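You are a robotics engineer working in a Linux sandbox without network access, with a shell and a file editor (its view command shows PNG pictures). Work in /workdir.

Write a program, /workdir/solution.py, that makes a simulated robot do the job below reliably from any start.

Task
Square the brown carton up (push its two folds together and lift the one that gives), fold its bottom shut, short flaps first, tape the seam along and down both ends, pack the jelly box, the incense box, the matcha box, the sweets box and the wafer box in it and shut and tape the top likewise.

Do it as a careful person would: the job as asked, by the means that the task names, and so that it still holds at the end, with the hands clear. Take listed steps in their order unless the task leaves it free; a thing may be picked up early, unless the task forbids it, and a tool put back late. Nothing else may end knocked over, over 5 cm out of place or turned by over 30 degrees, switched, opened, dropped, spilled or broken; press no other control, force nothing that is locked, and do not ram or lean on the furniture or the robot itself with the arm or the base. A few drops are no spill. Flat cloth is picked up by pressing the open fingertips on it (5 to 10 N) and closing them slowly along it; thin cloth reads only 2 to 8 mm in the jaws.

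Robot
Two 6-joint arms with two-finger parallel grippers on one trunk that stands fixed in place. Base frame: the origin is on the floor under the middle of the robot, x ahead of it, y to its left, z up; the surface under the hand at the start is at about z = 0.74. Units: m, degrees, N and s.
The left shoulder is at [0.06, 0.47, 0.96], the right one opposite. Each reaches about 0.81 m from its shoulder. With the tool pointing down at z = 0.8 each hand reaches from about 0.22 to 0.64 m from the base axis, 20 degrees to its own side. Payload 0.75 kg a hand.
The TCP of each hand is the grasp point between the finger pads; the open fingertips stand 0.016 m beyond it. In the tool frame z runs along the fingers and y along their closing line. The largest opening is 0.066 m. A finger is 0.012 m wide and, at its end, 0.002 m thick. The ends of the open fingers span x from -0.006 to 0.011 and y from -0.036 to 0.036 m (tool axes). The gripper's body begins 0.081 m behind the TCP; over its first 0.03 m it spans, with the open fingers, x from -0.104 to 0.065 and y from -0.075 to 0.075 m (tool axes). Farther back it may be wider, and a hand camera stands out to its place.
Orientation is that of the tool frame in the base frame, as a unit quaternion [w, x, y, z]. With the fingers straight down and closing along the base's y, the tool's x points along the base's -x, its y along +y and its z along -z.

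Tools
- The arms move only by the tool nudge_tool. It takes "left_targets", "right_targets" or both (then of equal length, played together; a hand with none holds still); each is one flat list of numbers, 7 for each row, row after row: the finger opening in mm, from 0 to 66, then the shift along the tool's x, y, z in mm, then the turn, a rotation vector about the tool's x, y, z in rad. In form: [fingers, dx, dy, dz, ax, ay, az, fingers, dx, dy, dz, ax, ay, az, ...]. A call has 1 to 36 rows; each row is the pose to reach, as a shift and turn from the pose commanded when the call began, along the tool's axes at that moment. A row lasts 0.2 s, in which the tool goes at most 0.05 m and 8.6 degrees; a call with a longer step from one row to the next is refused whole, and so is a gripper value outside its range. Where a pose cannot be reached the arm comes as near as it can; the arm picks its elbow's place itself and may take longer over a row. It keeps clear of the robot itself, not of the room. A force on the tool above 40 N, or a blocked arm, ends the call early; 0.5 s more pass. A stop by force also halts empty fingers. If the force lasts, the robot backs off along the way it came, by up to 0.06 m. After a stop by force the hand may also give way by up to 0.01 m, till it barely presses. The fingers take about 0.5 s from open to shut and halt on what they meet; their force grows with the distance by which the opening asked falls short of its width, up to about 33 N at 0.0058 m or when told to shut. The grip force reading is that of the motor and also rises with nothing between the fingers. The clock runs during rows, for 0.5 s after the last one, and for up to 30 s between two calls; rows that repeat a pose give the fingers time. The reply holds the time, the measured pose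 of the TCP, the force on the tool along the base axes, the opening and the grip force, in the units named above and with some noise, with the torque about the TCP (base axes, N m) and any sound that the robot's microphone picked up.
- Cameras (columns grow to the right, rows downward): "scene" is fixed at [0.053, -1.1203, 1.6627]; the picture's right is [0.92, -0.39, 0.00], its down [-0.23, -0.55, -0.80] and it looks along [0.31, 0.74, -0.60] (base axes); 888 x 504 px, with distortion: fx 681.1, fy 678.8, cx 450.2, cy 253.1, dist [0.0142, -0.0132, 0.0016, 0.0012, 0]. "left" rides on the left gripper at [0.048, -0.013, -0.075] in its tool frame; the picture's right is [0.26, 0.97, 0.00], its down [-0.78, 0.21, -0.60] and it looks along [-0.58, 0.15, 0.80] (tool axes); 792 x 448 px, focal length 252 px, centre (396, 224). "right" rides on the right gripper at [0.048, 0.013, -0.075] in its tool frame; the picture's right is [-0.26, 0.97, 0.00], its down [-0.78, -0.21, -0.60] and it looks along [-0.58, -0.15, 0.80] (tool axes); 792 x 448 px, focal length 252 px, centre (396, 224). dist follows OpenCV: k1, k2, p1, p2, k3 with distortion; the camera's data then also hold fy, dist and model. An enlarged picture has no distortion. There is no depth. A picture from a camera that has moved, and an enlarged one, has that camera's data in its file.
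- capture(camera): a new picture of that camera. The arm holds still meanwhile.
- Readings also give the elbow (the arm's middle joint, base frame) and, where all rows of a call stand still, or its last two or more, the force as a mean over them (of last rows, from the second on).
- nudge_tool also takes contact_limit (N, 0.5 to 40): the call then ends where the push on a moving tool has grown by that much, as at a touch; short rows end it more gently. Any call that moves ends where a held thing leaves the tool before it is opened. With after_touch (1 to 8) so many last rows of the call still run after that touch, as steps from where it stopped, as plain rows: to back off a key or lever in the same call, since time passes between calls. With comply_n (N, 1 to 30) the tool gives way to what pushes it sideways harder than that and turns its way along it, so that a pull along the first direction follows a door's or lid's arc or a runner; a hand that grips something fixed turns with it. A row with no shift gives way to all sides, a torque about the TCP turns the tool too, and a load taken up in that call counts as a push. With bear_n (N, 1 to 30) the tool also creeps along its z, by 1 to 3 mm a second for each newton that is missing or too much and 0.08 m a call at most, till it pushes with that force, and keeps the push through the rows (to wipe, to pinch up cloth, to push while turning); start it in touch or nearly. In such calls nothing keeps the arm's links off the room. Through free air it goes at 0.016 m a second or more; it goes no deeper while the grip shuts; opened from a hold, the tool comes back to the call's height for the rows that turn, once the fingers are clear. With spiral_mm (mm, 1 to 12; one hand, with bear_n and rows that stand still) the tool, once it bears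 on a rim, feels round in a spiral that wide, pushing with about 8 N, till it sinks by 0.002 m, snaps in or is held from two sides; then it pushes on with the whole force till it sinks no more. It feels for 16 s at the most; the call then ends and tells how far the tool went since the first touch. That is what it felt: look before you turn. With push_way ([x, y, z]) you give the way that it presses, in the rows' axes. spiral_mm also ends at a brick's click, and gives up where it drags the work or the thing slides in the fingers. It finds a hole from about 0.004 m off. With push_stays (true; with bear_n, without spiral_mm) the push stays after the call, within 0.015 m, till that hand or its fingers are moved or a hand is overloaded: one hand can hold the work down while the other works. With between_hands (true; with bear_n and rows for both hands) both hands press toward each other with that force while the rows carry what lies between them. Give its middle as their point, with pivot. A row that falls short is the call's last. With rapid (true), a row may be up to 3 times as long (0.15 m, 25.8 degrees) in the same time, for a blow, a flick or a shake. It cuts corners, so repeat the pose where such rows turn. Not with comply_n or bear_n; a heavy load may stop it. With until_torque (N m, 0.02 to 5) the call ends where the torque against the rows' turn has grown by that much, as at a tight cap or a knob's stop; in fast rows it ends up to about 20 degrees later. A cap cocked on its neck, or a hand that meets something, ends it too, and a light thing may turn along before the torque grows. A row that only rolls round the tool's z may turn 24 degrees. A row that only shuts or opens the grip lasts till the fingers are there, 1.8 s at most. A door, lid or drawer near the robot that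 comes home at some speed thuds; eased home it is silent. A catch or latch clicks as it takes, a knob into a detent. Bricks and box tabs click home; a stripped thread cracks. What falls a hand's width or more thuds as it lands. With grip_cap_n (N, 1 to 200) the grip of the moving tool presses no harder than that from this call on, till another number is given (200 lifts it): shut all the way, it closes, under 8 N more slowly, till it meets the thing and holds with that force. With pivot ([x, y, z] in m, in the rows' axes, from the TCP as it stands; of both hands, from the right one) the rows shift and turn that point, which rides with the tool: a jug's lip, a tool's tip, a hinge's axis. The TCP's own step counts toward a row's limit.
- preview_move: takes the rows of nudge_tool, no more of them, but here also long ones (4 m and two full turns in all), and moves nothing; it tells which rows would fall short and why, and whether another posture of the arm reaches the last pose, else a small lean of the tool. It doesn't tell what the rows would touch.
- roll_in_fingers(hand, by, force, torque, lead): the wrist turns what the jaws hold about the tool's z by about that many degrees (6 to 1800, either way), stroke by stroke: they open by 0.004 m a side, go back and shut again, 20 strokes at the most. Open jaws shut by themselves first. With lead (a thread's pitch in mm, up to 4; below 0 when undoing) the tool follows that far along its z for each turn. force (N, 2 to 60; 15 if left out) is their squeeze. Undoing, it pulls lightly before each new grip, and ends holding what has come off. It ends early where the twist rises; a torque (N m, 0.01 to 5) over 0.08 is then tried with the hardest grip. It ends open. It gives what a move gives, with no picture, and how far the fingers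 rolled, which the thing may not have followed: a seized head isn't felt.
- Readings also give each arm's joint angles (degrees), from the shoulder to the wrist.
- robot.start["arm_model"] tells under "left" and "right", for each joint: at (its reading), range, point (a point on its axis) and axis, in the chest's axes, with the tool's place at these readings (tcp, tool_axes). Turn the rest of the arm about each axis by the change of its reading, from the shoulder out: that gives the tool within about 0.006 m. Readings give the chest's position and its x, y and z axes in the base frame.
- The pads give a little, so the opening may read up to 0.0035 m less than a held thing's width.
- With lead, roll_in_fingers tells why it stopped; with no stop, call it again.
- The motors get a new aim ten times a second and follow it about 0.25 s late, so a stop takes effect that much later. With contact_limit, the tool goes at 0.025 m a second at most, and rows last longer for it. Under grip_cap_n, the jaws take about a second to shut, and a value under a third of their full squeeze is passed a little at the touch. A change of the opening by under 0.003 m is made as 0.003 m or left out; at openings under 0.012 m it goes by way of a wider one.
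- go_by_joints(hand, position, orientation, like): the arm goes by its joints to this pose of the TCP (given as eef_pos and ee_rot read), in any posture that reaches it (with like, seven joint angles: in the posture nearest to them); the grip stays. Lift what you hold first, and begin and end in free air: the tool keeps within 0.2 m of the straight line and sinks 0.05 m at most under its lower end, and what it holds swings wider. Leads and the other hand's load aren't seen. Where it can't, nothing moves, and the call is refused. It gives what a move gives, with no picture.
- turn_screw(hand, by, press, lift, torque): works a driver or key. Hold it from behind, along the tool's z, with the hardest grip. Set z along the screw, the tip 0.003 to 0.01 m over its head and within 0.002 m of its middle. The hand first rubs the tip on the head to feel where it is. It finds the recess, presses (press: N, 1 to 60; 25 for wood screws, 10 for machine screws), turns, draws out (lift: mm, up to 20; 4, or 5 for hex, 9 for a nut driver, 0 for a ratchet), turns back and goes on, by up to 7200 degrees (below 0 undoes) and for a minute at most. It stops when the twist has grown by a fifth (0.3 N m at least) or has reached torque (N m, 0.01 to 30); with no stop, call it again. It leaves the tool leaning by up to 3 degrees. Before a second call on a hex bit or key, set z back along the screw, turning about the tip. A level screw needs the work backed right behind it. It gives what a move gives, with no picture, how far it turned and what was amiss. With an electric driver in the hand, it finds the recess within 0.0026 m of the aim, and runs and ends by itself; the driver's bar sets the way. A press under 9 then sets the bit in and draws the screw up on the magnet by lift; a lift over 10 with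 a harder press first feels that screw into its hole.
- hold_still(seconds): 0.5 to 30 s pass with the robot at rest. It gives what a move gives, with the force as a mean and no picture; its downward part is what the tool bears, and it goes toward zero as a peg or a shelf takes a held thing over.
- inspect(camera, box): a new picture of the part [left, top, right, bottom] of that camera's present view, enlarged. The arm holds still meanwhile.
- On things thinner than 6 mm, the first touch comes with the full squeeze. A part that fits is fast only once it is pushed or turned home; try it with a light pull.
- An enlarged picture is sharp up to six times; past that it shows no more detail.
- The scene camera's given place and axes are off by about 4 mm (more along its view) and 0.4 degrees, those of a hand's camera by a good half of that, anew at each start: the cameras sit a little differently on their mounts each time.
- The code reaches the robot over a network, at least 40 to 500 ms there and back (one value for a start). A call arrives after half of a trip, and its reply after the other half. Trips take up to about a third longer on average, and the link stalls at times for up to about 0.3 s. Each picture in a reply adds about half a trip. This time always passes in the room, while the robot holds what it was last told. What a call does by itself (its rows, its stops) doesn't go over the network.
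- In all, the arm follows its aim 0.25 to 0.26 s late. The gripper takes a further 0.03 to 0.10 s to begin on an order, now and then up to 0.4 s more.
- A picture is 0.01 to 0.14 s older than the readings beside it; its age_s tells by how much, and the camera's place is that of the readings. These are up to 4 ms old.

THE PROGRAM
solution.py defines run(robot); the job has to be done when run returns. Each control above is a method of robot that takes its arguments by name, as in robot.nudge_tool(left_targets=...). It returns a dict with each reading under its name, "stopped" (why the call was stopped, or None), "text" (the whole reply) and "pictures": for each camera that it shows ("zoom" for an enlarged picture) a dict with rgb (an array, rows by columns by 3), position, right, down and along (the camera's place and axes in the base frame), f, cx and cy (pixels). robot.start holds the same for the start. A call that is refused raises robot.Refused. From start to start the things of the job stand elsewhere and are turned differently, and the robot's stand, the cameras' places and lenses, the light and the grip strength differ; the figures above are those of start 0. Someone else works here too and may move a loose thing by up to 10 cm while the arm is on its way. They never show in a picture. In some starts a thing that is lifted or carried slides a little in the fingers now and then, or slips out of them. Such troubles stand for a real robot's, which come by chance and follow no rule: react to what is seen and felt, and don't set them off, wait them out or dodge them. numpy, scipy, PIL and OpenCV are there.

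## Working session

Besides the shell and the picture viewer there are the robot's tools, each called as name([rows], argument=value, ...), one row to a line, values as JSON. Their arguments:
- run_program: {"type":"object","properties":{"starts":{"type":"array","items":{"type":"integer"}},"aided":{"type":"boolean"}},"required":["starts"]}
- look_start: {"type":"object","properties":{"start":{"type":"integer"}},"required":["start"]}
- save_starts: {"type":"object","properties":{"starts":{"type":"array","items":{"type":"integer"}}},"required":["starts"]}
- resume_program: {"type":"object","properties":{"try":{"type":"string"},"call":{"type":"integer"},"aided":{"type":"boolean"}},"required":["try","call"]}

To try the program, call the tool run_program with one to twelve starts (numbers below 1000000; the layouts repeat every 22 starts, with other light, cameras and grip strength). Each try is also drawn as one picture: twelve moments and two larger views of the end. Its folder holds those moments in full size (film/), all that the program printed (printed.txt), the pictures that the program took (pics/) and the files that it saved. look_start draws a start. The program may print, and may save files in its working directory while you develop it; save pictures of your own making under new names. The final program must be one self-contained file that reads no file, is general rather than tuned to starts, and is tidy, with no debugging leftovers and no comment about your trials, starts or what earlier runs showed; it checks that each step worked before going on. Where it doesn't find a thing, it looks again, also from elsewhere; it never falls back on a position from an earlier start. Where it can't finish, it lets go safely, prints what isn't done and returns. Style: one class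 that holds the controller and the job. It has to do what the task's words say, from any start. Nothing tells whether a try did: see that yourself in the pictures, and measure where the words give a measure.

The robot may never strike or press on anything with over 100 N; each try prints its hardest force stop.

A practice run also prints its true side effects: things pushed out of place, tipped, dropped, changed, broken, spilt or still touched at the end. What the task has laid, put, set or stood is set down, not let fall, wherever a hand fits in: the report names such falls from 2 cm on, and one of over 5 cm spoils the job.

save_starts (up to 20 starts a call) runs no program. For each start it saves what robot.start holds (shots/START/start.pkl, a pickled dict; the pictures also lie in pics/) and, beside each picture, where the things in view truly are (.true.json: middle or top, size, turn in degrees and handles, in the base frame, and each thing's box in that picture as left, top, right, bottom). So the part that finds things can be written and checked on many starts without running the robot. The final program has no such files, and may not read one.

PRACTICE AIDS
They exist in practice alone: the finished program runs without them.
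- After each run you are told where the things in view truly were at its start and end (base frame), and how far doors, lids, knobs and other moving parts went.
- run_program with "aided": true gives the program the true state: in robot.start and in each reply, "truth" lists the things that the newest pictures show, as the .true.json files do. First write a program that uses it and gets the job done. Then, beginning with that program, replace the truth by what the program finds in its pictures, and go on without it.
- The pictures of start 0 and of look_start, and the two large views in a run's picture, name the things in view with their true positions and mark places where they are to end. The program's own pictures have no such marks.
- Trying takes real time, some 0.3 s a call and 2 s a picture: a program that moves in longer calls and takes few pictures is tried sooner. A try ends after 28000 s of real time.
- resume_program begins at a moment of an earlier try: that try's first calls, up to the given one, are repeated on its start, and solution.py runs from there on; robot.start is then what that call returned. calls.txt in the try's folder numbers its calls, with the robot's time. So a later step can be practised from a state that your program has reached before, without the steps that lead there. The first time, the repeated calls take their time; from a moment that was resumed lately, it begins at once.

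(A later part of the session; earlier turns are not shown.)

```bash
cd /workdir; cat src/a_vision.py src/c_calibrate.py
```

```text
# ---------------------------------------------------------------- pictures

# Hue and warmth against the table, and how far each may be off.
COLOURS = {'carton': (0.095, 0.02, 0.055, 0.25), 'label': (0.11, -0.37, 0.15, 0.2),
           'jelly': (1.0, -0.25, 0.33, 0.3), 'incense': (0.23, -1.1, 0.3, 0.42),
           'matcha': (-0.68, -0.35, 0.33, 0.3), 'sweets': (0.56, -0.16, 0.2, 0.25),
           'wafer': (-0.43, 0.7, 0.22, 0.33), 'red': (0.95, 0.65, 0.4, 0.38),
           'tape': (-0.12, 0.67, 0.17, 0.3)}


def camera_frame(shot):
    return pose(shot['position'], np.array([shot['right'], shot['down'], shot['along']]).T)


def pixels(view, local):
    """Where points, given in the camera's frame, fall in the picture."""
    flat = local[..., :2] / np.maximum(local[..., 2:], 1e-3)
    if view.dist is not None:
        squared = np.minimum((flat * flat).sum(-1, keepdims=True), 1.5)
        flat = flat * (1 + view.dist[0] * squared + view.dist[1] * squared ** 2)
    return flat * view.focal + view.centre


def project(view, points):
    return pixels(view, apply(inverse(view.pose), points))


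def sample(image, places):
    """The image's values at these pixel places, not a number outside of it."""
    flat = places.reshape(-1, 2).astype(np.float32) - 0.5
    grid = np.resize(flat, (len(flat) // 1000 + 1, 1000, 2))
    values = cv2.remap(image, grid, None, cv2.INTER_LINEAR, borderValue=(math.nan,) * 4)
    return values.reshape((-1,) + image.shape[2:])[:len(flat)].reshape(
        places.shape[:-1] + image.shape[2:])


def develop(view, hulls):
    """Add the picture's logarithm and its tint (hue, warmth), blanked where hulls cover it."""
    mask = np.zeros(view.rgb.shape[:2], np.uint8)
    for hull in hulls:
        local = apply(inverse(view.pose), hull)
        local = local[local[:, 2] > 0.008]
        if len(local) > 2:
            corners = np.clip(pixels(view, local), -5000, 5000).astype(np.int32)
            cv2.fillConvexPoly(mask, cv2.convexHull(corners), 1)
    view.log = np.log(view.rgb.astype(np.float32) + 6)
    view.log[cv2.dilate(mask, np.ones((9, 9), np.uint8)) > 0] = math.nan
    view.tint = cv2.GaussianBlur(view.log, (0, 0), 1.0) @ np.float32([[1, 1], [-1.9, 0], [0.9, -1]])
    return view


def table_tints(view, shape):
    """The tints of the places on the table that the shape leaves in view."""
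    spots = lattice((TABLE * 1000, 300, 620, -750, 250), (0,) * 5, (20, 60, 1))
    tints = sample(view.tint, project(view, spots[~hidden(view.pose[:3, 3], spots, shape)]))
    return tints[np.isfinite(tints[:, 0])]


def commonest(tints):
    """The table's tint, which has the lowest hue of all that is large among these."""
    return np.median(tints[np.abs(tints[:, 0] - np.percentile(tints[:, 0], 30)) < 0.04], axis=0)


def likeness(tints, colours):
    """How well each tint, taken against the table's, goes with a row from COLOURS."""
    return np.exp(-0.5 * (((tints - colours[..., :2]) / colours[..., 2:]) ** 2).sum(-1) ** 2)


@functools.lru_cache(None)
def rim(size, round_):
    """Rows of a point on the rim of a face, the way out of the face there and its normal."""
    half, rows = np.divide(size, 2), []
    if round_:
        return np.array([(heading(angle) * half + Z * half, heading(angle), Z)
                         for angle in range(0, 360, 10)])
    for a, b, c in itertools.permutations(range(3)):
        if min(size[b], size[c]) > 0.01:
            normal, out, along = np.eye(3)[[a, b, c]]
            spots = np.linspace(0.004 - half[c], half[c] - 0.004, int(size[c] / 0.008) + 1)
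            rows += [((i * normal + k * out) * half + along * spot, k * out, i * normal)
                     for i in (1, -1) for k in (1, -1) for spot in spots]
    return np.array(rows)


def rims(shape):
    """The rim points of all the parts, with their ways out and their normals."""
    rows = [rim(tuple(np.round(p.size, 4)), p.round) @ p.pose[:3, :3].T for p in shape]
    points = np.concatenate([row[:, 0] + p.pose[:3, 3] for row, p in zip(rows, shape)])
    rows = np.concatenate(rows)
    return points, rows[:, 1], rows[:, 2]


def hidden(eyes, points, shape):
    """Which of the points a part of the shape hides from the eye."""
    covered = np.zeros(len(points), bool)
    for p in shape:
        back, half = inverse(p.pose), np.multiply(p.size, (0.37, 0.37, 0.5) if p.round else 0.5)
        start = apply(back, eyes)
        ray = apply(back, points) - start + 1e-12
        a, b = (-half - start) / ray, (half - start) / ray
        near, far = np.minimum(a, b).max(1), np.maximum(a, b).min(1)
        covered |= (near < far) & (near < 1) & (far > 0)
    return covered


def seen_rims(view, shape, others):
    """The numbers of the rim points that show as an edge in the view."""
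    points, outs, normals = rims(shape)
    eye = view.pose[:3, 3]
    sight = eye - points
    chosen = np.flatnonzero((sight * normals).sum(1) > 0.2 * np.linalg.norm(sight, axis=1))
    points, outs, normals = points[chosen], outs[chosen], normals[chosen]
    beyond = points + 0.002 * outs - 0.0015 * normals
    return chosen[~hidden(eye, points - 0.001 * outs + 0.0005 * normals, shape + others)
                  & ~hidden(beyond + 1e-5, beyond, shape)]


def colour_scores(view, shape, others, motions, margin):
    """For each motion of the shape, how well the picture has its colours and only inside of it."""
    chosen = seen_rims(view, shape, others)
    chosen = chosen[::len(chosen) // 160 + 1]
    points, outs, _ = (rows[chosen] for rows in rims(shape))
    colours = np.concatenate([[COLOURS[p.colour]] * len(rims([p])[0]) for p in shape])[chosen]
    eye, outside = view.pose[:3, 3], points + margin * outs
    free = ~hidden(eye, 3 * outside - 2 * eye, shape)
    points = np.r_[points - min(margin, 0.007) * outs, outside[free]].astype(np.float32)
    colours = np.r_[colours, colours[free]].astype(np.float32)
    signs = np.r_[np.ones(len(free)), -np.ones(free.sum())] / max(len(free), 1)
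    scores = []
    for some in np.array_split((inverse(view.pose) @ motions).astype(np.float32),
                               len(motions) // 1000 + 1):
        local = points @ some[:, :3, :3].transpose(0, 2, 1) + some[:, None, :3, 3]
        like = likeness(sample(view.tint, pixels(view, local)) - view.table, colours)
        scores.append(np.nan_to_num(like - 0.3 * (signs > 0)) @ signs)
    return np.concatenate(scores)


def trace_lines(view):
    """Add maps that tell for twelve directions where a line runs, loosely and closely."""
    x, y = np.meshgrid(*[np.arange(-7, 8, dtype=np.float32)] * 2)
    slopes = []
    for angle in range(0, 180, 15):
        along, across = x * cos(angle) + y * sin(angle), y * cos(angle) - x * sin(angle)
        kernel = across * np.exp(-0.5 * ((along / 3) ** 2 + across ** 2))
        slopes.append(np.linalg.norm(cv2.filter2D(np.nan_to_num(view.log), -1, kernel), axis=2)
                      / (kernel * across).sum())
    blank = cv2.dilate(np.isnan(view.log[..., 0]).astype(np.uint8), np.ones((9, 9))) > 0
    blank[[0, -1]] = blank[:, [0, -1]] = True
    steepest, direction = np.max(slopes, axis=0), np.argmax(slopes, axis=0)
    ridge = cv2.morphologyEx(steepest, cv2.MORPH_TOPHAT, np.ones((7, 7), np.uint8))
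    strength = np.clip((ridge - 0.8 * np.percentile(steepest[~blank], 30) - 0.004) / 0.018, 0, 1)
    strength *= steepest > 0.7 * cv2.dilate(steepest, np.ones((3, 3)))
    view.lines = [np.array([~blank * (cv2.dilate(strength * ((direction - k + 1) % 12 < 3),
                                                 np.ones((size, size))) - 0.35) for k in range(12)])
                  for size in (7, 3)]
    return view


def line_scores(view, shape, others, motions, margin):
    """For each motion of a shape of thin boards, how much of their outlines the picture shows."""
    eye, rows = view.pose[:3, 3], []
    for p in shape:
        half = np.divide(p.size, 2)
        outline = np.array([(side * half * out + spot * along, along)
                            for along, out in ((X, Y), (Y, X)) for side in (1, -1)
                            for spot in np.arange(0.005 - half @ along, half @ along, 0.008)])
        outline = outline @ p.pose[:3, :3].T + (p.pose[:3, 3], 0 * X)
        rest = [other for other in shape + others if other is not p]
        rows.append(outline[~hidden(eye, outline[:, 0] + 0.008 * unit(eye - p.pose[:3, 3]), rest)])
    points, alongs = np.concatenate(rows).astype(np.float32).transpose(1, 0, 2)
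    lines, scores = view.lines[margin < 0.005], []
    for some in np.array_split((inverse(view.pose) @ motions).astype(np.float32),
                               len(motions) // 1000 + 1):
        places, ahead = (pixels(view, ends @ some[:, :3, :3].transpose(0, 2, 1) + some[:, None, :3, 3])
                         for ends in (points, points + 0.002 * alongs))
        right, down = (ahead - places).transpose(2, 0, 1)
        column, row = np.clip(places, 0, np.subtract(lines.shape[:0:-1], 1)).astype(int).transpose(2, 0, 1)
        direction = np.round(np.degrees(np.arctan2(down, right)) / 15).astype(int) % 12
        scores.append((lines[direction, row, column] * np.minimum(np.hypot(right, down), 1)).sum(1))
    return np.concatenate(scores)


def search(model, guess, reach, step, views, others=(), scoring=colour_scores):
    """The best score on a grid of x, y and yaw, the first three of the model's values."""
    xs, ys, yaws = (guess[k] + step[k] * np.arange(-(reach[k] // step[k]), reach[k] // step[k] + 1)
                    for k in range(3))
    places = np.array(list(itertools.product(xs, ys)))
    motions = np.tile(np.eye(4), (len(places), 1, 1))
    motions[:, :2, 3] = places - guess[:2]
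    best = (-math.inf, guess)
    for yaw in yaws:
        shape = model(vec(*guess[:2], yaw, *guess[3:]))
        scores = sum(scoring(view, shape, list(others), motions, max(0.004, 0.7 * step[0]))
                     for view in views)
        if scores.max() > best[0]:
            best = (scores.max(), vec(*places[scores.argmax()], yaw, *guess[3:]))
    return best


def match_edges(view, shape, others, window):
    """For the rim points in view, the first clear edge that a path out of the face crosses."""
    chosen = seen_rims(view, shape, others)
    points, outs, normals = (rows[chosen] for rows in rims(shape))
    places = project(view, points)
    along = project(view, points + 1e-3 * np.cross(normals, outs)) - places
    along /= np.linalg.norm(along, axis=1, keepdims=True) + 1e-9
    across = along[:, ::-1] * (1, -1)
    across *= np.sign(((project(view, points + 1e-3 * outs) - places) * across).sum(1))[:, None]
    scale = view.focal[0] / norm(shape[0].pose[:3, 3] - view.pose[:3, 3])
    half = max(window * scale, 2.0) + 1
    track = np.arange(-half, half + 0.01, 0.5)
    line = places[:, None] + across[:, None] * track[:, None]
    profile = sum(sample(view.log, line + k * along[:, None]) for k in (-1.5, 0, 1.5)) / 3
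    clear = np.isfinite(profile).all((1, 2))
    slope = 2 * np.linalg.norm(
        gaussian_filter1d(np.nan_to_num(profile), 1.0, axis=1, order=1, mode='nearest'), axis=2)
    before, here, after = slope[:, :-2], slope[:, 1:-1], slope[:, 2:]
    peaks = (here > before) & (here >= after) & (here > np.maximum(0.05, 0.3 * slope.max(1))[:, None])
    found = np.flatnonzero(clear & peaks.any(1))
    at = found, peaks[found].argmax(1)
    step = track[at[1] + 1] + 0.25 * (before - after)[at] / (before - 2 * here + after)[at]
    return SimpleNamespace(view=view, chosen=chosen[found], across=across[found], scale=scale,
                           places=places[found] + across[found] * step[:, None], tried=clear.sum())


def misses(match, points):
    return ((project(match.view, points[match.chosen]) - match.places) * match.across).sum(1)


def fit(model, guess, spread, views, others=(), windows=(0.008, 0.005, 0.003, 0.002)):
    """Fit the shape model(values) to the edges in the views, from a guess with this spread.

    Gives the values, their information matrix, and how many rim points were looked at and
    what share of these lie on an edge.
    """
    guess, spread = np.array(guess, float), np.array(spread, float)
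    scaled = np.zeros(len(guess))
    for window in windows:
        shape = model(guess + scaled * spread)
        matches = [match_edges(view, shape, list(others), window) for view in views]

        def residuals(trial):
            points = rims(model(guess + trial * spread))[0]
            return np.concatenate([misses(m, points) / max(window * m.scale / 5, 0.6)
                                   for m in matches] + [trial])
        solution = least_squares(residuals, scaled, loss='cauchy', max_nfev=12)
        scaled = solution.x
    tried, good = sum(m.tried for m in matches), (np.abs(solution.fun[:-len(guess)]) < 2).sum()
    return SimpleNamespace(values=guess + scaled * spread, tried=tried, share=good / max(tried, 1),
                           information=solution.jac.T @ solution.jac / np.outer(spread, spread))


def locate(model, guess, reach, views, others=(), step=0.012):
    """Search by colour, coarsely and finely, and then fit the edges."""
    turn = math.degrees(step / norm(vec(*envelope(np.eye(4), model(0 * guess)).size[:2]))) * 2
    _, guess = search(model, guess, reach, (step, step, turn), views, others)
    score, guess = search(model, guess, (step, step, turn), (0.003, 0.003, turn / 4), views, others)
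    found = fit(model, guess, (0.004, 0.004, 4), views, others, (0.005, 0.003, 0.002))
    found.score = score
    return found


def tape_contrasts(views, carton, points):
    """For each view, how much warmer the carton is at these points than on both sides of them."""
    warmths = [[sample(view.tint, project(view, apply(carton, points + aside * Y)))[:, 1]
                for aside in (0, -0.05, 0.05)] for view in views]
    return np.array([middle - np.fmax(near, far) for middle, near, far in warmths])


def has_tape(views, carton):
    """Whether the views show tape all along the seam."""
    seam = np.array([(along, across, LONG_HINGE + 0.005) for along in np.linspace(-0.095, 0.095, 12)
                     for across in (-0.005, 0.005)])
    contrasts = tape_contrasts(views, carton, seam)
    seen = contrasts[np.isfinite(contrasts)]
    return len(seen) >= len(seam) and np.mean(seen > 0.3) > 0.85


def match_standing(height, expected, reach, views, others):
    """The score and the values of the standing carton, which is within reach of the expected."""
    model, values = functools.partial(standing_carton, height), expected.copy()

    def score(shape, rest):
        return sum(line_scores(view, shape, rest, np.eye(4)[None], 0)[0] for view in views)

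    def support(k, angle):
        shape = model(np.r_[values[:k], angle, values[k + 1:]])
        if k == 3:
            return score(shape, others) - 0.5 * abs(angle - expected[k])
        return score([shape.pop(k)], shape + others) + 9 * math.exp(-((angle - expected[k]) / 12) ** 2)

    for step in ((0.008, 0.008, 4), (0.004, 0.004, 2)):
        values = search(model, values, reach, step, views, others, line_scores)[1]
        values = search(model, values, step, (0.002, 0.002, 1), views, others, line_scores)[1]
        values[3] = max(range(70, 111, 2), key=functools.partial(support, 3))
        taped, reach = has_tape(views, level(*values[:3], height)), step
        for k in (4, 6, 5, 7):
            covered = taped or k % 2 and max(values[4], values[6]) >= FOLDED
            values[k] = 88 if covered else max(range(-46, 97, 2), key=functools.partial(support, k))
    values = fit(model, values, (0.003, 0.003, 1.5, 2) + (0.5 if taped else 3,) * 4, views, others,
                 (0.004, 0.003, 0.002)).values
    return score(model(values), others), values

    # ------------------------------------------------------------ calibration

    def find_flat(self, views):
        """Where on the table the views show the flat carton, or None."""
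        _, rough = search(lying_carton, vec(0.45, -0.2, 0), (0.2, 0.4, 90), (0.016, 0.016, 7), views)
        turned = vec(*rough[:2] + WIDTH * heading(rough[2])[:2], rough[2] + 180)
        options = []
        for guess in (rough, turned):
            score, guess = search(lying_carton, guess, (0.024, 0.024, 8), (0.004, 0.004, 1.5), views)
            found = fit(lying_carton, guess, (0.01, 0.01, 3), views, windows=(0.008, 0.005))
            options.append((found.share * found.tried, score, found.values))
        _, score, values = max(options, key=lambda option: option[0])
        return vec(*values[:2], wrap(values[2])) if score > 0.2 else None

    @staticmethod
    def sight_flat(view, flat, rough):
        """The turn about the camera and the shift by which the flat carton seems to be moved."""
        shape, eye = lying_carton(flat), view.pose[:3, 3]

        def motion(values):
            return pose(eye + values[3:], spin(values[:3])) @ pose(-eye)
        guess = np.zeros(6)
        if rough:
            tilts = np.arange(-9, 9.1, 1.0)
            turns = [np.r_[view.pose[:3, :3] @ turn, 0, 0, 0]
                     for turn in itertools.product(tilts, tilts, tilts[1::2])]
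            guess = turns[colour_scores(view, shape, [], np.array(list(map(motion, turns))),
                                        0.007).argmax()]
        return fit(lambda values: placed(motion(values), shape), guess, (3,) * 3 + (0.02,) * 3, [view],
                   windows=(0.012, 0.008, 0.005, 0.004, 0.003) if rough else (0.005, 0.004, 0.003))

    def adjust(self, sightings, flats):
        """Fit the errors of both arms, and the carton's places, to the sightings of it."""
        spread = np.r_[np.tile(np.repeat((1, 3, 0.5, 0.005, 0.25, 0.0022), 3), 2),
                       np.tile((0.03, 0.03, 3), len(flats))]
        middle = np.r_[np.zeros(36), np.ravel(flats)]
        floor = np.diag(np.repeat((0.08, 0.0005), 3) ** 2)
        weights = [np.linalg.cholesky(np.linalg.inv(2 * np.linalg.inv(found.information) + floor)).T
                   for _, found in sightings]

        def residuals(scaled):
            values, result = middle + scaled * spread, []
            for (view, found), weight in zip(sightings, weights):
                errors = values[:36].reshape(2, 18)[HANDS.index(view.name)]
                motion = (view.pose @ inverse(self.true_camera(view.name, view.joints, view.given, errors))
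                          @ level(*values[36:].reshape(-1, 3)[view.round])
                          @ inverse(level(*flats[view.round])))
                eye = view.pose[:3, 3]
                miss = weight @ (np.r_[spin_of(motion[:3, :3]), apply(motion, eye) - eye] - found.values)
                result.append(miss / (1 + miss @ miss / 25) ** 0.25)
            return np.concatenate(result + [scaled])
        solution = least_squares(residuals, np.zeros(len(middle)), max_nfev=15)
        values = middle + solution.x * spread
        for hand, errors in zip(HANDS, values[:36].reshape(2, 18)):
            self.arms[hand].errors = errors
        return list(values[36:].reshape(-1, 3))

    def calibrate(self, flat, count):
        """Learn the arms' errors from so many more views of the flat carton, which lies near flat."""
        self.note_lying(vec(*flat[:3], FLAT))
        self.flats.append(flat[:3])
        self.gauge += self.gauge_views(count)
        for rough in (len(self.flats) == 1, False, False):
            sightings = []
            for view in self.gauge:
                view.pose = self.true_camera(view.name, view.joints, view.given)
                found = self.sight_flat(view, self.flats[view.round], rough)
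                if found.tried > 60 and found.share > 0.6:
                    sightings.append((view, found))
            self.flats = self.adjust(sightings, self.flats)
        for hand in HANDS:
            if sum(view.name == hand and view.round == len(self.flats) - 1
                   for view, _ in sightings) < count / 2:
                raise RuntimeError(f'the {hand} camera did not see the flat carton often enough')
        self.note_lying(vec(*self.flats[-1], FLAT))

    def gauge_views(self, count):
        """So many pictures of the flat carton from each hand, in postures that differ much."""
        target, views = lying(*self.flats[-1], FLAT)[:3, 3], []
        for hand in HANDS:
            self.go_home(OTHER[hand])
            options = self.viewpoints(hand, target, bearing(target - SHOULDER[hand]), 58, 0.38, 2.5, 140)
            options = [joints for _, joints in sorted(options, key=lambda option: option[0])[:80]]
            chosen = options[:1]
            while 0 < len(chosen) < count:
                chosen.append(max(options, key=lambda q: min(norm((q - p) * (2, 2, 2, 1, 1.5, 0.5))
                                                             for p in chosen)))
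            while chosen:
                ways = [np.abs(joints - self.arms[hand].joints).max() for joints in chosen]
                self.travel(hand, chosen.pop(int(np.argmin(ways))), WIDE)
                views.append(self.picture(hand))
                views[-1].round = len(self.flats) - 1
        for view in views:
            view.table = commonest(self.tints[view.name])
        return views

    def survey(self):
        """Find the flat carton, learn the arms' errors on it, and find the card and the gun."""
        self.things = {'room': [part(level(0.5, -0.2, 0), (0.6, 1.4, 0.16)),
                                part(level(0.81, -0.25, 0), (0.36, 1.0, 0.54))]}
        for view in self.overviews(vec(0.45, -0.3, TABLE), vec(0.45, -0.1, TABLE)):
            flat = self.find_flat([view])
            if flat is not None:
                break
        else:
            raise RuntimeError('the flat carton was not found')
        self.calibrate(flat, 9)
        if view.name == 'scene':
            self.scene_error = level(*self.flats[0]) @ inverse(level(*flat)) @ self.scene_error
        card = search(standing_card, vec(0.72, -0.25, 0), (0.12, 0.33, 18), (0.015, 0.03, 6), self.gauge)[1]
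        score, card = search(standing_card, card, (0.015, 0.03, 6), (0.005, 0.006, 2), self.gauge)
        if score > 0.5:
            self.things['card'] = standing_card(card)
        self.find_gun()
        self.find_boxes(*BOXES)
        del self.things['room']

    def spot_gun(self, views, reach, turn, least=0.35):
        """Note where the views show the gun near its last place, and tell whether they do."""
        guess = vec(*self.gun_home[:2, 3], bearing(self.gun_home[:, 0]))
        found = locate(lying_gun, guess, (reach, reach, turn), views, self.obstacles('gun', 'room'))
        if found.score < least * len(views) or found.share < 0.55:
            return False
        self.gun_home = level(*found.values, TABLE + GUN_HEIGHT)
        self.things['gun'] = placed(self.gun_home, GUN + GUN_NOSE)
        return True

    def find_gun(self):
        """Find where the gun lies, from afar and then from close by."""
        self.go_home('left')
        self.things.pop('gun', None)
        for y, turn, spread in ((-0.62, 60, 0.6), (-0.4, 180, 1.0), (-0.7, 180, 1.5), (-0.5, 180, 2.5)):
            self.gun_home = level(0.42, y, 0)
            views = [self.look('right', vec(0.48, y, TABLE), 0, 75, 0.42, spread)]
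            if self.spot_gun(views, 0.25, turn, 0.3):
                views.append(self.look('right', apply(self.gun_home, 0.08 * X),
                                       bearing(self.gun_home[:, 0]), 80, 0.27, spread))
                if self.spot_gun(views, 0.024, 10):
                    return
        raise RuntimeError('the tape gun was not found')
```

```bash
cd /workdir; cat src/g_fold.py src/h_tape.py
```

```text
    # ------------------------------------------------------------ the standing carton

    def note_standing(self, height, values):
        """Keep x, y, yaw, the corner angle and the near, right, far and left flaps' angles."""
        if wrap(values[2] + 65) ** 2 > 90 ** 2:
            values = vec(*values[:2], values[2] + 180, values[3], *np.roll(values[4:], 2))
        self.height, self.standing = height, vec(*values[:2], wrap(values[2]), *values[3:])
        self.carton = level(*self.standing[:3], height)
        self.things['carton'] = standing_carton(height, self.standing)

    def expect(self, place=None, **flaps):
        """Note what a move should have made of the carton."""
        values = self.standing.copy()
        values[:3] = values[:3] if place is None else place
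        for name, angle in flaps.items():
            values[4 + FLAPS.index(name)] = angle
        self.note_standing(self.height, values)

    def flap(self, name):
        return self.standing[4 + FLAPS.index(name)]

    def see_standing(self):
        """Find the standing carton again, with the angles of its flaps and the tape on them."""
        others = self.obstacles('carton')
        for reach, distance_, spread in (((0.12, 0.12, 36), 0.44, 0.7), ((0.2, 0.2, 88), 0.5, 1.6)):
            views = self.carton_views(HANDS, self.carton[:3, 3] + 0.04 * Z, 48, distance_, spread)
            score, values = match_standing(self.height, self.standing, reach,
                                           list(map(trace_lines, views)), others)
            if score > 90:
                tops = [top for top in (self.height, ON_FLAPS) if has_tape(views, level(*values[:3], top))]
                self.taped = bool(tops)
                if self.taped:
                    return self.note_standing(tops[0], np.r_[values[:4], [88] * 4])
                return self.note_standing(self.height, values)
        raise RuntimeError('the standing carton was not found')

    def at_corner(self, hand, slant, tilt, press):
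        """In the carton's frame, open fingers astride of the hand's own upright edge."""
        out = SIDE[hand] * heading(-slant)
        corner = SIDE[hand] * vec(0.1135 - 0.033 * sin(slant), 0.033 * cos(slant) - 0.0785, 0)
        rotation, height = leaning(out, tilt), 0.8515 if self.height == ON_FLAPS else 0.81
        return tips_at(corner + out * (0.003 - press) - 0.003 * rotation[:, 0]
                       + (height - self.height) * Z, rotation, 0.016)

    def cage_way(self, hand, goal):
        """A hand's way when the carton is slid to x, y, yaw between both."""
        frames = [level(*place, self.height) for place in np.linspace(self.standing[:3], goal, 6)]
        ways = []
        for tilt, slant in itertools.product((55, 48), (35, 25, 45, 18)):
            off, on = (self.at_corner(hand, slant, tilt, press) for press in (-0.04, 0.004))
            ways.append([shifted(frames[0] @ off, 0.07 * Z), frames[0] @ off,
                         *(frame @ on for frame in frames),
                         frames[-1] @ off, shifted(frames[-1] @ off, 0.07 * Z)])
        return self.best_way(hand, ways, WIDE)

    def best_way(self, hand, ways, opening, target='carton'):
        """The first of the ways that is easy to follow and clear of all but its target."""
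        def ease(way):
            return min(self.entry(hand, way)[0], 6)
        ways = sorted(ways, key=ease, reverse=True)
        return next((way for way in ways if self.is_open(hand, way, opening, [target])), ways[0])

    def stretch(self, ways, first, last=None, **options):
        """Follow a stretch of each hand's way."""
        self.follow({hand: way[first:last] for hand, way in ways.items()}, **options)

    def is_at(self, goal, within=0.01):
        return steps(self.carton, level(*goal, self.height), within, 6) == 1

    def slide_carton(self, goal):
        ways = {hand: self.cage_way(hand, goal) for hand in HANDS}
        self.enter(ways, WIDE)
        self.stretch(ways, 1, 2)
        self.stretch(ways, 2, 3, speed=0.05)
        self.stretch(ways, 3, 8, speed=0.06, turn=15)
        self.expect(goal)
        self.stretch(ways, 8)

    def true_up(self):
        """Pinch both short flaps of the open tube and bring it, square, to the bench."""
        goal, ways = vec(*BENCH[ON_FLAPS], 92), {}
        for hand in HANDS:
            options, slope = [], self.flap(hand)
            for facing, tilt in itertools.product((0, 180), (0, 15)):
                def pinch(x, y, yaw, corner, back=0.0):
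                    wall = level(x, y, yaw, ON_FLAPS) @ pose(
                        SIDE[hand] * X * (LENGTH + BOARD) / 2 + SHORT_HINGE * Z, about_z(corner - 90))
                    return (wall @ pose((0, 0, 0), about_y(-SIDE[hand] * slope) @ spin(tilt * X))
                            @ pose((0.035 + back) * Z, leaning(heading(facing - 90), 0)))
                options.append([pinch(*self.standing[:4], 0.08),
                                *(pinch(*stop) for stop in np.linspace(self.standing[:4], goal, 5)),
                                pinch(*goal, 0.08)])
            ways[hand] = self.best_way(hand, options, 0.04)
        self.enter(ways, 0.04)
        self.stretch(ways, 1, 2, speed=0.08)
        self.pinch_card(*HANDS)
        self.stretch(ways, 2, 6, speed=0.05, turn=15, hold=2)
        self.note_standing(ON_FLAPS, vec(*goal, *self.standing[4:]))
        for hand in HANDS:
            self.grip(hand, 0.03)
        self.stretch(ways, 6)

    def bring_carton(self, goal):
        self.persist('slide the carton', functools.partial(self.slide_carton, goal), lambda: self.is_at(goal))

    def persist(self, what, step, is_done, tries=4):
        """Take a step with the standing carton and look at it, until it is done."""
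        for _ in range(tries):
            if is_done():
                return
            try:
                step()
            except RuntimeError as trouble:
                self.recover(trouble)
            self.see_standing()
        if not is_done():
            raise TimeoutError(f'could not {what}')

    # ------------------------------------------------------------ folding the flaps

    def at_flap(self, name, angle, rotation, radius, off, along=0.0):
        """The tips so far up a flap and off its outer face, when the flap is at this angle."""
        k = FLAPS.index(name)
        out = heading(90 * k - 90)
        hinge = out * LENGTH / 2 + Z * SHORT_HINGE if k % 2 else out * WIDTH / 2 + Z * LONG_HINGE
        return self.carton @ tips_at(hinge + along * X + radius * (Z * cos(angle) - out * sin(angle))
                                     + off * (out * cos(angle) + Z * sin(angle)), rotation)

    def bend_short_flaps(self):
        """Bend both short flaps in at once, so far that they stay nearly shut."""
        ways = {}
        for hand in HANDS:
            out = SIDE[hand] * X
            arc = [self.at_flap(hand, angle, leaning(out, np.interp(angle, (0, 60, 90, 138), (8, 44, 45, 37))),
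                                np.interp(angle, (90, 138), (0.05, 0.043)), 0.009)
                   for angle in (0, 30, 60, 90, 115, 138, 115, 90, 60)]
            aside = shifted(arc[0], self.carton[:3, :3] @ out * 0.025)
            ways[hand] = [shifted(aside, 0.06 * Z), aside, *arc,
                          shifted(arc[-1], self.carton[:3, :3] @ out * 0.03 + 0.05 * Z)]
        self.enter(ways, 0.05)
        self.stretch(ways, 1, 2)
        self.stretch(ways, 2, 8, speed=0.07)
        self.wait(5)
        self.expect(left=74, right=74)
        self.stretch(ways, 8, speed=0.1)

    def long_flap_way(self, name):
        """The way of the left hand that folds the near flap, or of the right for the far one."""
        hand, out, along = ('left', -Y, -0.06) if name == 'near' else ('right', Y, 0.03)
        away, ways = self.carton[:3, :3] @ out, []
        for turn, tilt in ((-60, 32), (-70, 32), (-50, 32), (-60, 26), (-45, 26)):
            arc = [self.at_flap(name, angle, leaning(about_z(turn) @ out, tilt), 0.058, 0.008, along)
                   for angle in (0, 30, 65, 105)]
            aside = shifted(arc[0], away * (0.018 + 0.07 * sin(max(-self.flap(name), 0))) - 0.008 * Z)
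            start = shifted(aside, 0.06 * Z if name == 'near' else 0.03 * Z + 0.13 * self.carton[:3, 0])
            ways.append([start, aside, *arc, shifted(arc[-1], 0.07 * Z + 0.02 * away)])
        return self.best_way(hand, ways, 0)

    def wedge_tool(self, above, along=0.0):
        return self.carton @ tips_at(vec(along, 0.035, SHORT_HINGE + above), leaning(-Y, 0), 0.016)

    def wedge_short_flaps(self):
        """Spread the right hand's fingers between the short flaps and take these down level."""
        above, angles = 0.011, np.arange(-20, 21, 0.5)
        self.move('right', self.wedge_tool(above), speed=0.05)
        self.grip('right', WIDE)
        for _ in range(14):
            tips = apply(inverse(self.carton) @ self.tool('right'), 0.016 * Z)[2] - SHORT_HINGE
            gaps = (LENGTH - 2 * FLAP * np.cos(np.radians(angles))
                    - 0.77 * (BOARD + FLAP * np.sin(np.radians(angles)) - tips))
            rise = angles[np.abs(gaps - self.read_opening('right')).argmin()]
            if rise <= -3:
                return
            while self.arms['right'].opening > self.read_opening('right') + 0.004:
                self.arms['right'].opening -= 0.003
            above -= 0.005 if rise > 8 else 0.003
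            self.move('right', self.wedge_tool(above), speed=0.03)
        raise RuntimeError('the short flaps slipped from the fingers')

    def fold_near_flap(self):
        """Fold the near flap over the short ones while they are held level, and keep it down."""
        way, wedge = self.long_flap_way('near'), [self.wedge_tool(0.06, 0.15), self.wedge_tool(0.05)]
        self.enter({'left': way}, 0)
        self.enter({'right': wedge + [self.wedge_tool(-0.02)]}, 0.05)
        self.follow({'left': way[1:2], 'right': wedge[1:]})
        self.wedge_short_flaps()
        self.move('left', *way[2:-1], speed=0.05)
        self.expect(near=90, left=88, right=88)
        self.grip('right', 0.03)
        self.move('right', self.wedge_tool(0.05), wedge[0])
        return way[-1]

    def fold_flaps(self):
        ends = {}
        if max(self.flap('near'), self.flap('far')) < FOLDED:
            if self.height == UPRIGHT:
                self.bring_carton(BENCH[UPRIGHT])
            else:
                self.persist('stand the carton square', self.true_up, lambda: (
                    self.is_at(BENCH[ON_FLAPS], 0.017) and abs(self.standing[3] - 90) < 3.5))
            if min(self.flap('left'), self.flap('right')) < 62:
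                return self.bend_short_flaps()
            ends['left'] = [self.fold_near_flap()]
        for hand, name in zip(HANDS, ('near', 'far')):
            if self.flap(name) < FOLDED:
                way = self.long_flap_way(name)
                self.enter({hand: way}, 0)
                self.move(hand, way[1])
                self.move(hand, *way[2:-1], speed=0.05)
                ends[hand] = way[-1:]
        self.wait(5)
        self.expect(near=52, far=52, left=88, right=88)
        return self.follow(ends, speed=0.05)

    def shut_end(self):
        """Fold the upper end shut, short flaps first."""
        self.persist('fold the flaps', self.fold_flaps, lambda: self.standing[4:].min() >= FOLDED, 8)

    # ------------------------------------------------------------ taping

    def gun_way(self, grip):
        """The way down to the lying gun, a little askew where the wrist needs it."""
        ways = []
        for roll, flatter in itertools.product((0, 4, -4, 8, -8), (0, 10, 20)):
            tool = self.gun_home @ grip @ pose((0, 0, 0), about_z(roll))
            ways.append([shifted(tool, height * Z) @ pose((0, 0, 0), about_y(flatter * height / 0.13))
                         for height in (0.13, 0.05, 0)])
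        return self.best_way('right', ways, WIDE, 'gun')

    def take_gun(self):
        """Grip the gun's handle so that its rear comes to bear on the palm, and lift it."""
        self.go_home('left')
        if 'gun' not in self.things:
            self.find_gun()
        way, planned = self.gun_way(GUN_GRIP), self.gun_home
        self.enter({'right': way}, WIDE)
        for station in way[1:]:
            if not self.spot_gun([self.picture('right')], 0.024, 10):
                del self.things['gun']
            if 'gun' not in self.things or steps(planned, self.gun_home, 0.008, 3) > 1:
                raise RuntimeError('the tape gun is not where it was')
            self.move('right', self.gun_home @ inverse(planned) @ station, speed=0.08, hold=1)
        self.grip('right', 0, grip_cap_n=200)
        self.wait(1)
        del self.things['gun']
        self.note_held_gun(GUN_IN_HAND)
        self.check_gun()
        if self.gun_place is None:
            self.gun_place = self.gun_home
        self.move('right', *way[1::-1], speed=0.06)
        self.see_held_gun()

    def note_held_gun(self, values):
        self.gun_in_hand = held_gun(values)
        self.arms['right'].load = placed(self.gun_in_hand, GUN + GUN_NOSE)

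    def has_gun(self):
        return len(self.arms['right'].load) > 1 and 0.012 < self.read_opening('right') < 0.028

    def check_gun(self):
        if not self.has_gun():
            raise RuntimeError('the tape gun is not in the fingers')

    def see_held_gun(self):
        """Measure how the gun sits in the fingers."""
        self.check_gun()
        view, tool = self.picture('right'), self.tool('right')
        fits = [fit(lambda values: placed(tool @ held_gun(values), GUN[::-1]),
                    GUN_IN_HAND + np.r_[slide * held_gun(GUN_IN_HAND)[:3, 0], pitch],
                    (0.004, 0.0015, 0.004, 3), [view], windows=(0.008, 0.005, 0.003, 0.002))
                for slide in (0, -0.006, 0.006, -0.012, 0.012) for pitch in (0, 4, -4)]
        best = max(fits, key=lambda found: found.share - 0.004 * norm(
            (found.values - GUN_IN_HAND) * (1000, 1000, 1000, 1)))
        if best.share > 0.6:
            self.note_held_gun(best.values * (1, 0, 1, 1))

    def put_gun_back(self):
        self.gun_home = self.gun_place
        way = self.gun_way(inverse(self.gun_in_hand))
        self.enter({'right': way})
        self.move('right', way[1])
        self.check_gun()
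        self.move('right', shifted(way[2], 0.002 * Z), speed=0.05, hold=1)
        self.arms['right'].load, self.gun_place = [], None
        self.things['gun'] = placed(self.gun_home, GUN + GUN_NOSE)
        self.grip('right', 0.05)
        self.move('right', *way[1::-1])

    def stow_gun(self):
        """Put the gun back where it lay, picking it up again if it has slipped."""
        for _ in range(5):
            if self.gun_place is None:
                return
            try:
                if not self.has_gun():
                    self.take_gun()
                self.put_gun_back()
            except RuntimeError as trouble:
                self.recover(trouble)
        if self.gun_place is not None:
            raise TimeoutError('the tape gun could not be put back')

    def tape_way(self, carton, *stages):
        """The right hand's poses for these stages of the roller's path."""
        grip = pose(-ROLLER) @ inverse(self.gun_in_hand)
        return [carton @ pose(vec(along, 0, above) / 1000 + (LONG_HINGE + BOARD) * Z,
                              about_y(dip) @ axes(-Y, X)) @ grip
                for stage in stages for along, above, dip in TAPE_PATH[stage]]

    @staticmethod
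    def holding_way(carton):
        """The left hand's way: astride of the seam to keep it shut, then beside it."""
        top = LONG_HINGE + BOARD
        astride = [tips_at(vec(-0.05, 0, top + above), leaning(-X, 35)) for above in (0.07, -0.012, 0.04)]
        beside = [tips_at(vec(-0.04, 0.056, top + above), leaning(heading(131), 40))
                  for above in (0.03, -0.012)]
        return [carton @ tool for tool in astride + beside] + [
            carton @ shifted(beside[0], 0.06 * Z + 0.05 * heading(131))]

    def taping_place(self):
        """A place for the carton at which both hands can follow their ways."""
        def ease(place):
            carton = level(*place, self.height)
            way = self.tape_way(carton, *TAPE_PATH)
            least, joints = self.entry('right', way)
            if joints is None:
                return -9
            gun = outline_points([p for tool in way for p in placed(tool @ self.gun_in_hand, GUN + GUN_NOSE)])
            return min(least, self.entry('left', self.holding_way(carton))[0],
                       distance(gun, self.obstacles('carton')) * 500, 8)
        return max((vec(x, y, yaw) for yaw in (-40, -32) for x in (0.385, 0.405)
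                    for y in (-0.14, -0.12, -0.17)), key=ease)

    def run_gun(self):
        """Run the gun up one end, along the seam and down the other end, and cut the tape."""
        self.take_gun()
        holding = self.holding_way(self.carton)
        self.enter({'right': self.tape_way(self.carton, *TAPE_PATH)})
        self.enter({'left': holding}, WIDE)
        self.move('left', holding[1], speed=0.05)
        self.see_held_gun()
        self.move('right', *self.tape_way(self.carton, 'approach'))
        self.move('right', *self.tape_way(self.carton, 'first end'), speed=0.03, turn=12)
        self.move('left', holding[2])
        self.arms['left'].opening = 0
        self.move('left', *holding[3:5], speed=0.08)
        self.move('right', *self.tape_way(self.carton, 'seam', 'second end', 'cut'), speed=0.03, turn=12)
        self.move('right', *self.tape_way(self.carton, 'leave'), speed=0.06, turn=20)
        self.expect(near=88, far=88, left=88, right=88)
        self.move('left', holding[5])
        self.see_held_gun()

    def lay_tape(self):
        self.shut_end()
        self.gun_in_hand = held_gun(GUN_IN_HAND)
        self.bring_carton(self.taping_place())
        try:
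            self.run_gun()
        except RuntimeError as trouble:
            self.recover(trouble)
        self.stow_gun()

    def tail_length(self, hand):
        """How far the tape runs down the end that faces this hand."""
        out = SIDE[hand] * self.carton[:3, 0]
        view = self.look(hand, self.carton[:3, 3] + out * LENGTH / 2,
                         bearing(-out) - 30 * (hand == 'right'), 38, 0.3, 0.6)
        depths = np.arange(0.016, 0.08, 0.004)
        contrasts = np.fmax.reduce([tape_contrasts([view], self.carton, np.array(
            [(SIDE[hand] * 0.114, across, LONG_HINGE + BOARD - depth) for depth in depths]))[0]
            for across in (-0.012, 0, 0.012)])
        return 0.014 + 0.004 * np.sum(contrasts > 0.15)

    def tape_end(self):
        """Tape the upper end, and once more if the tape does not run down both ends."""
        for _ in range(2):
            self.taped = False
            self.persist('tape the seam', self.lay_tape, lambda: self.taped, 5)
            if min(map(self.tail_length, HANDS)) > 0.03:
                return
        print('The tape may not reach far enough down one end.')
```

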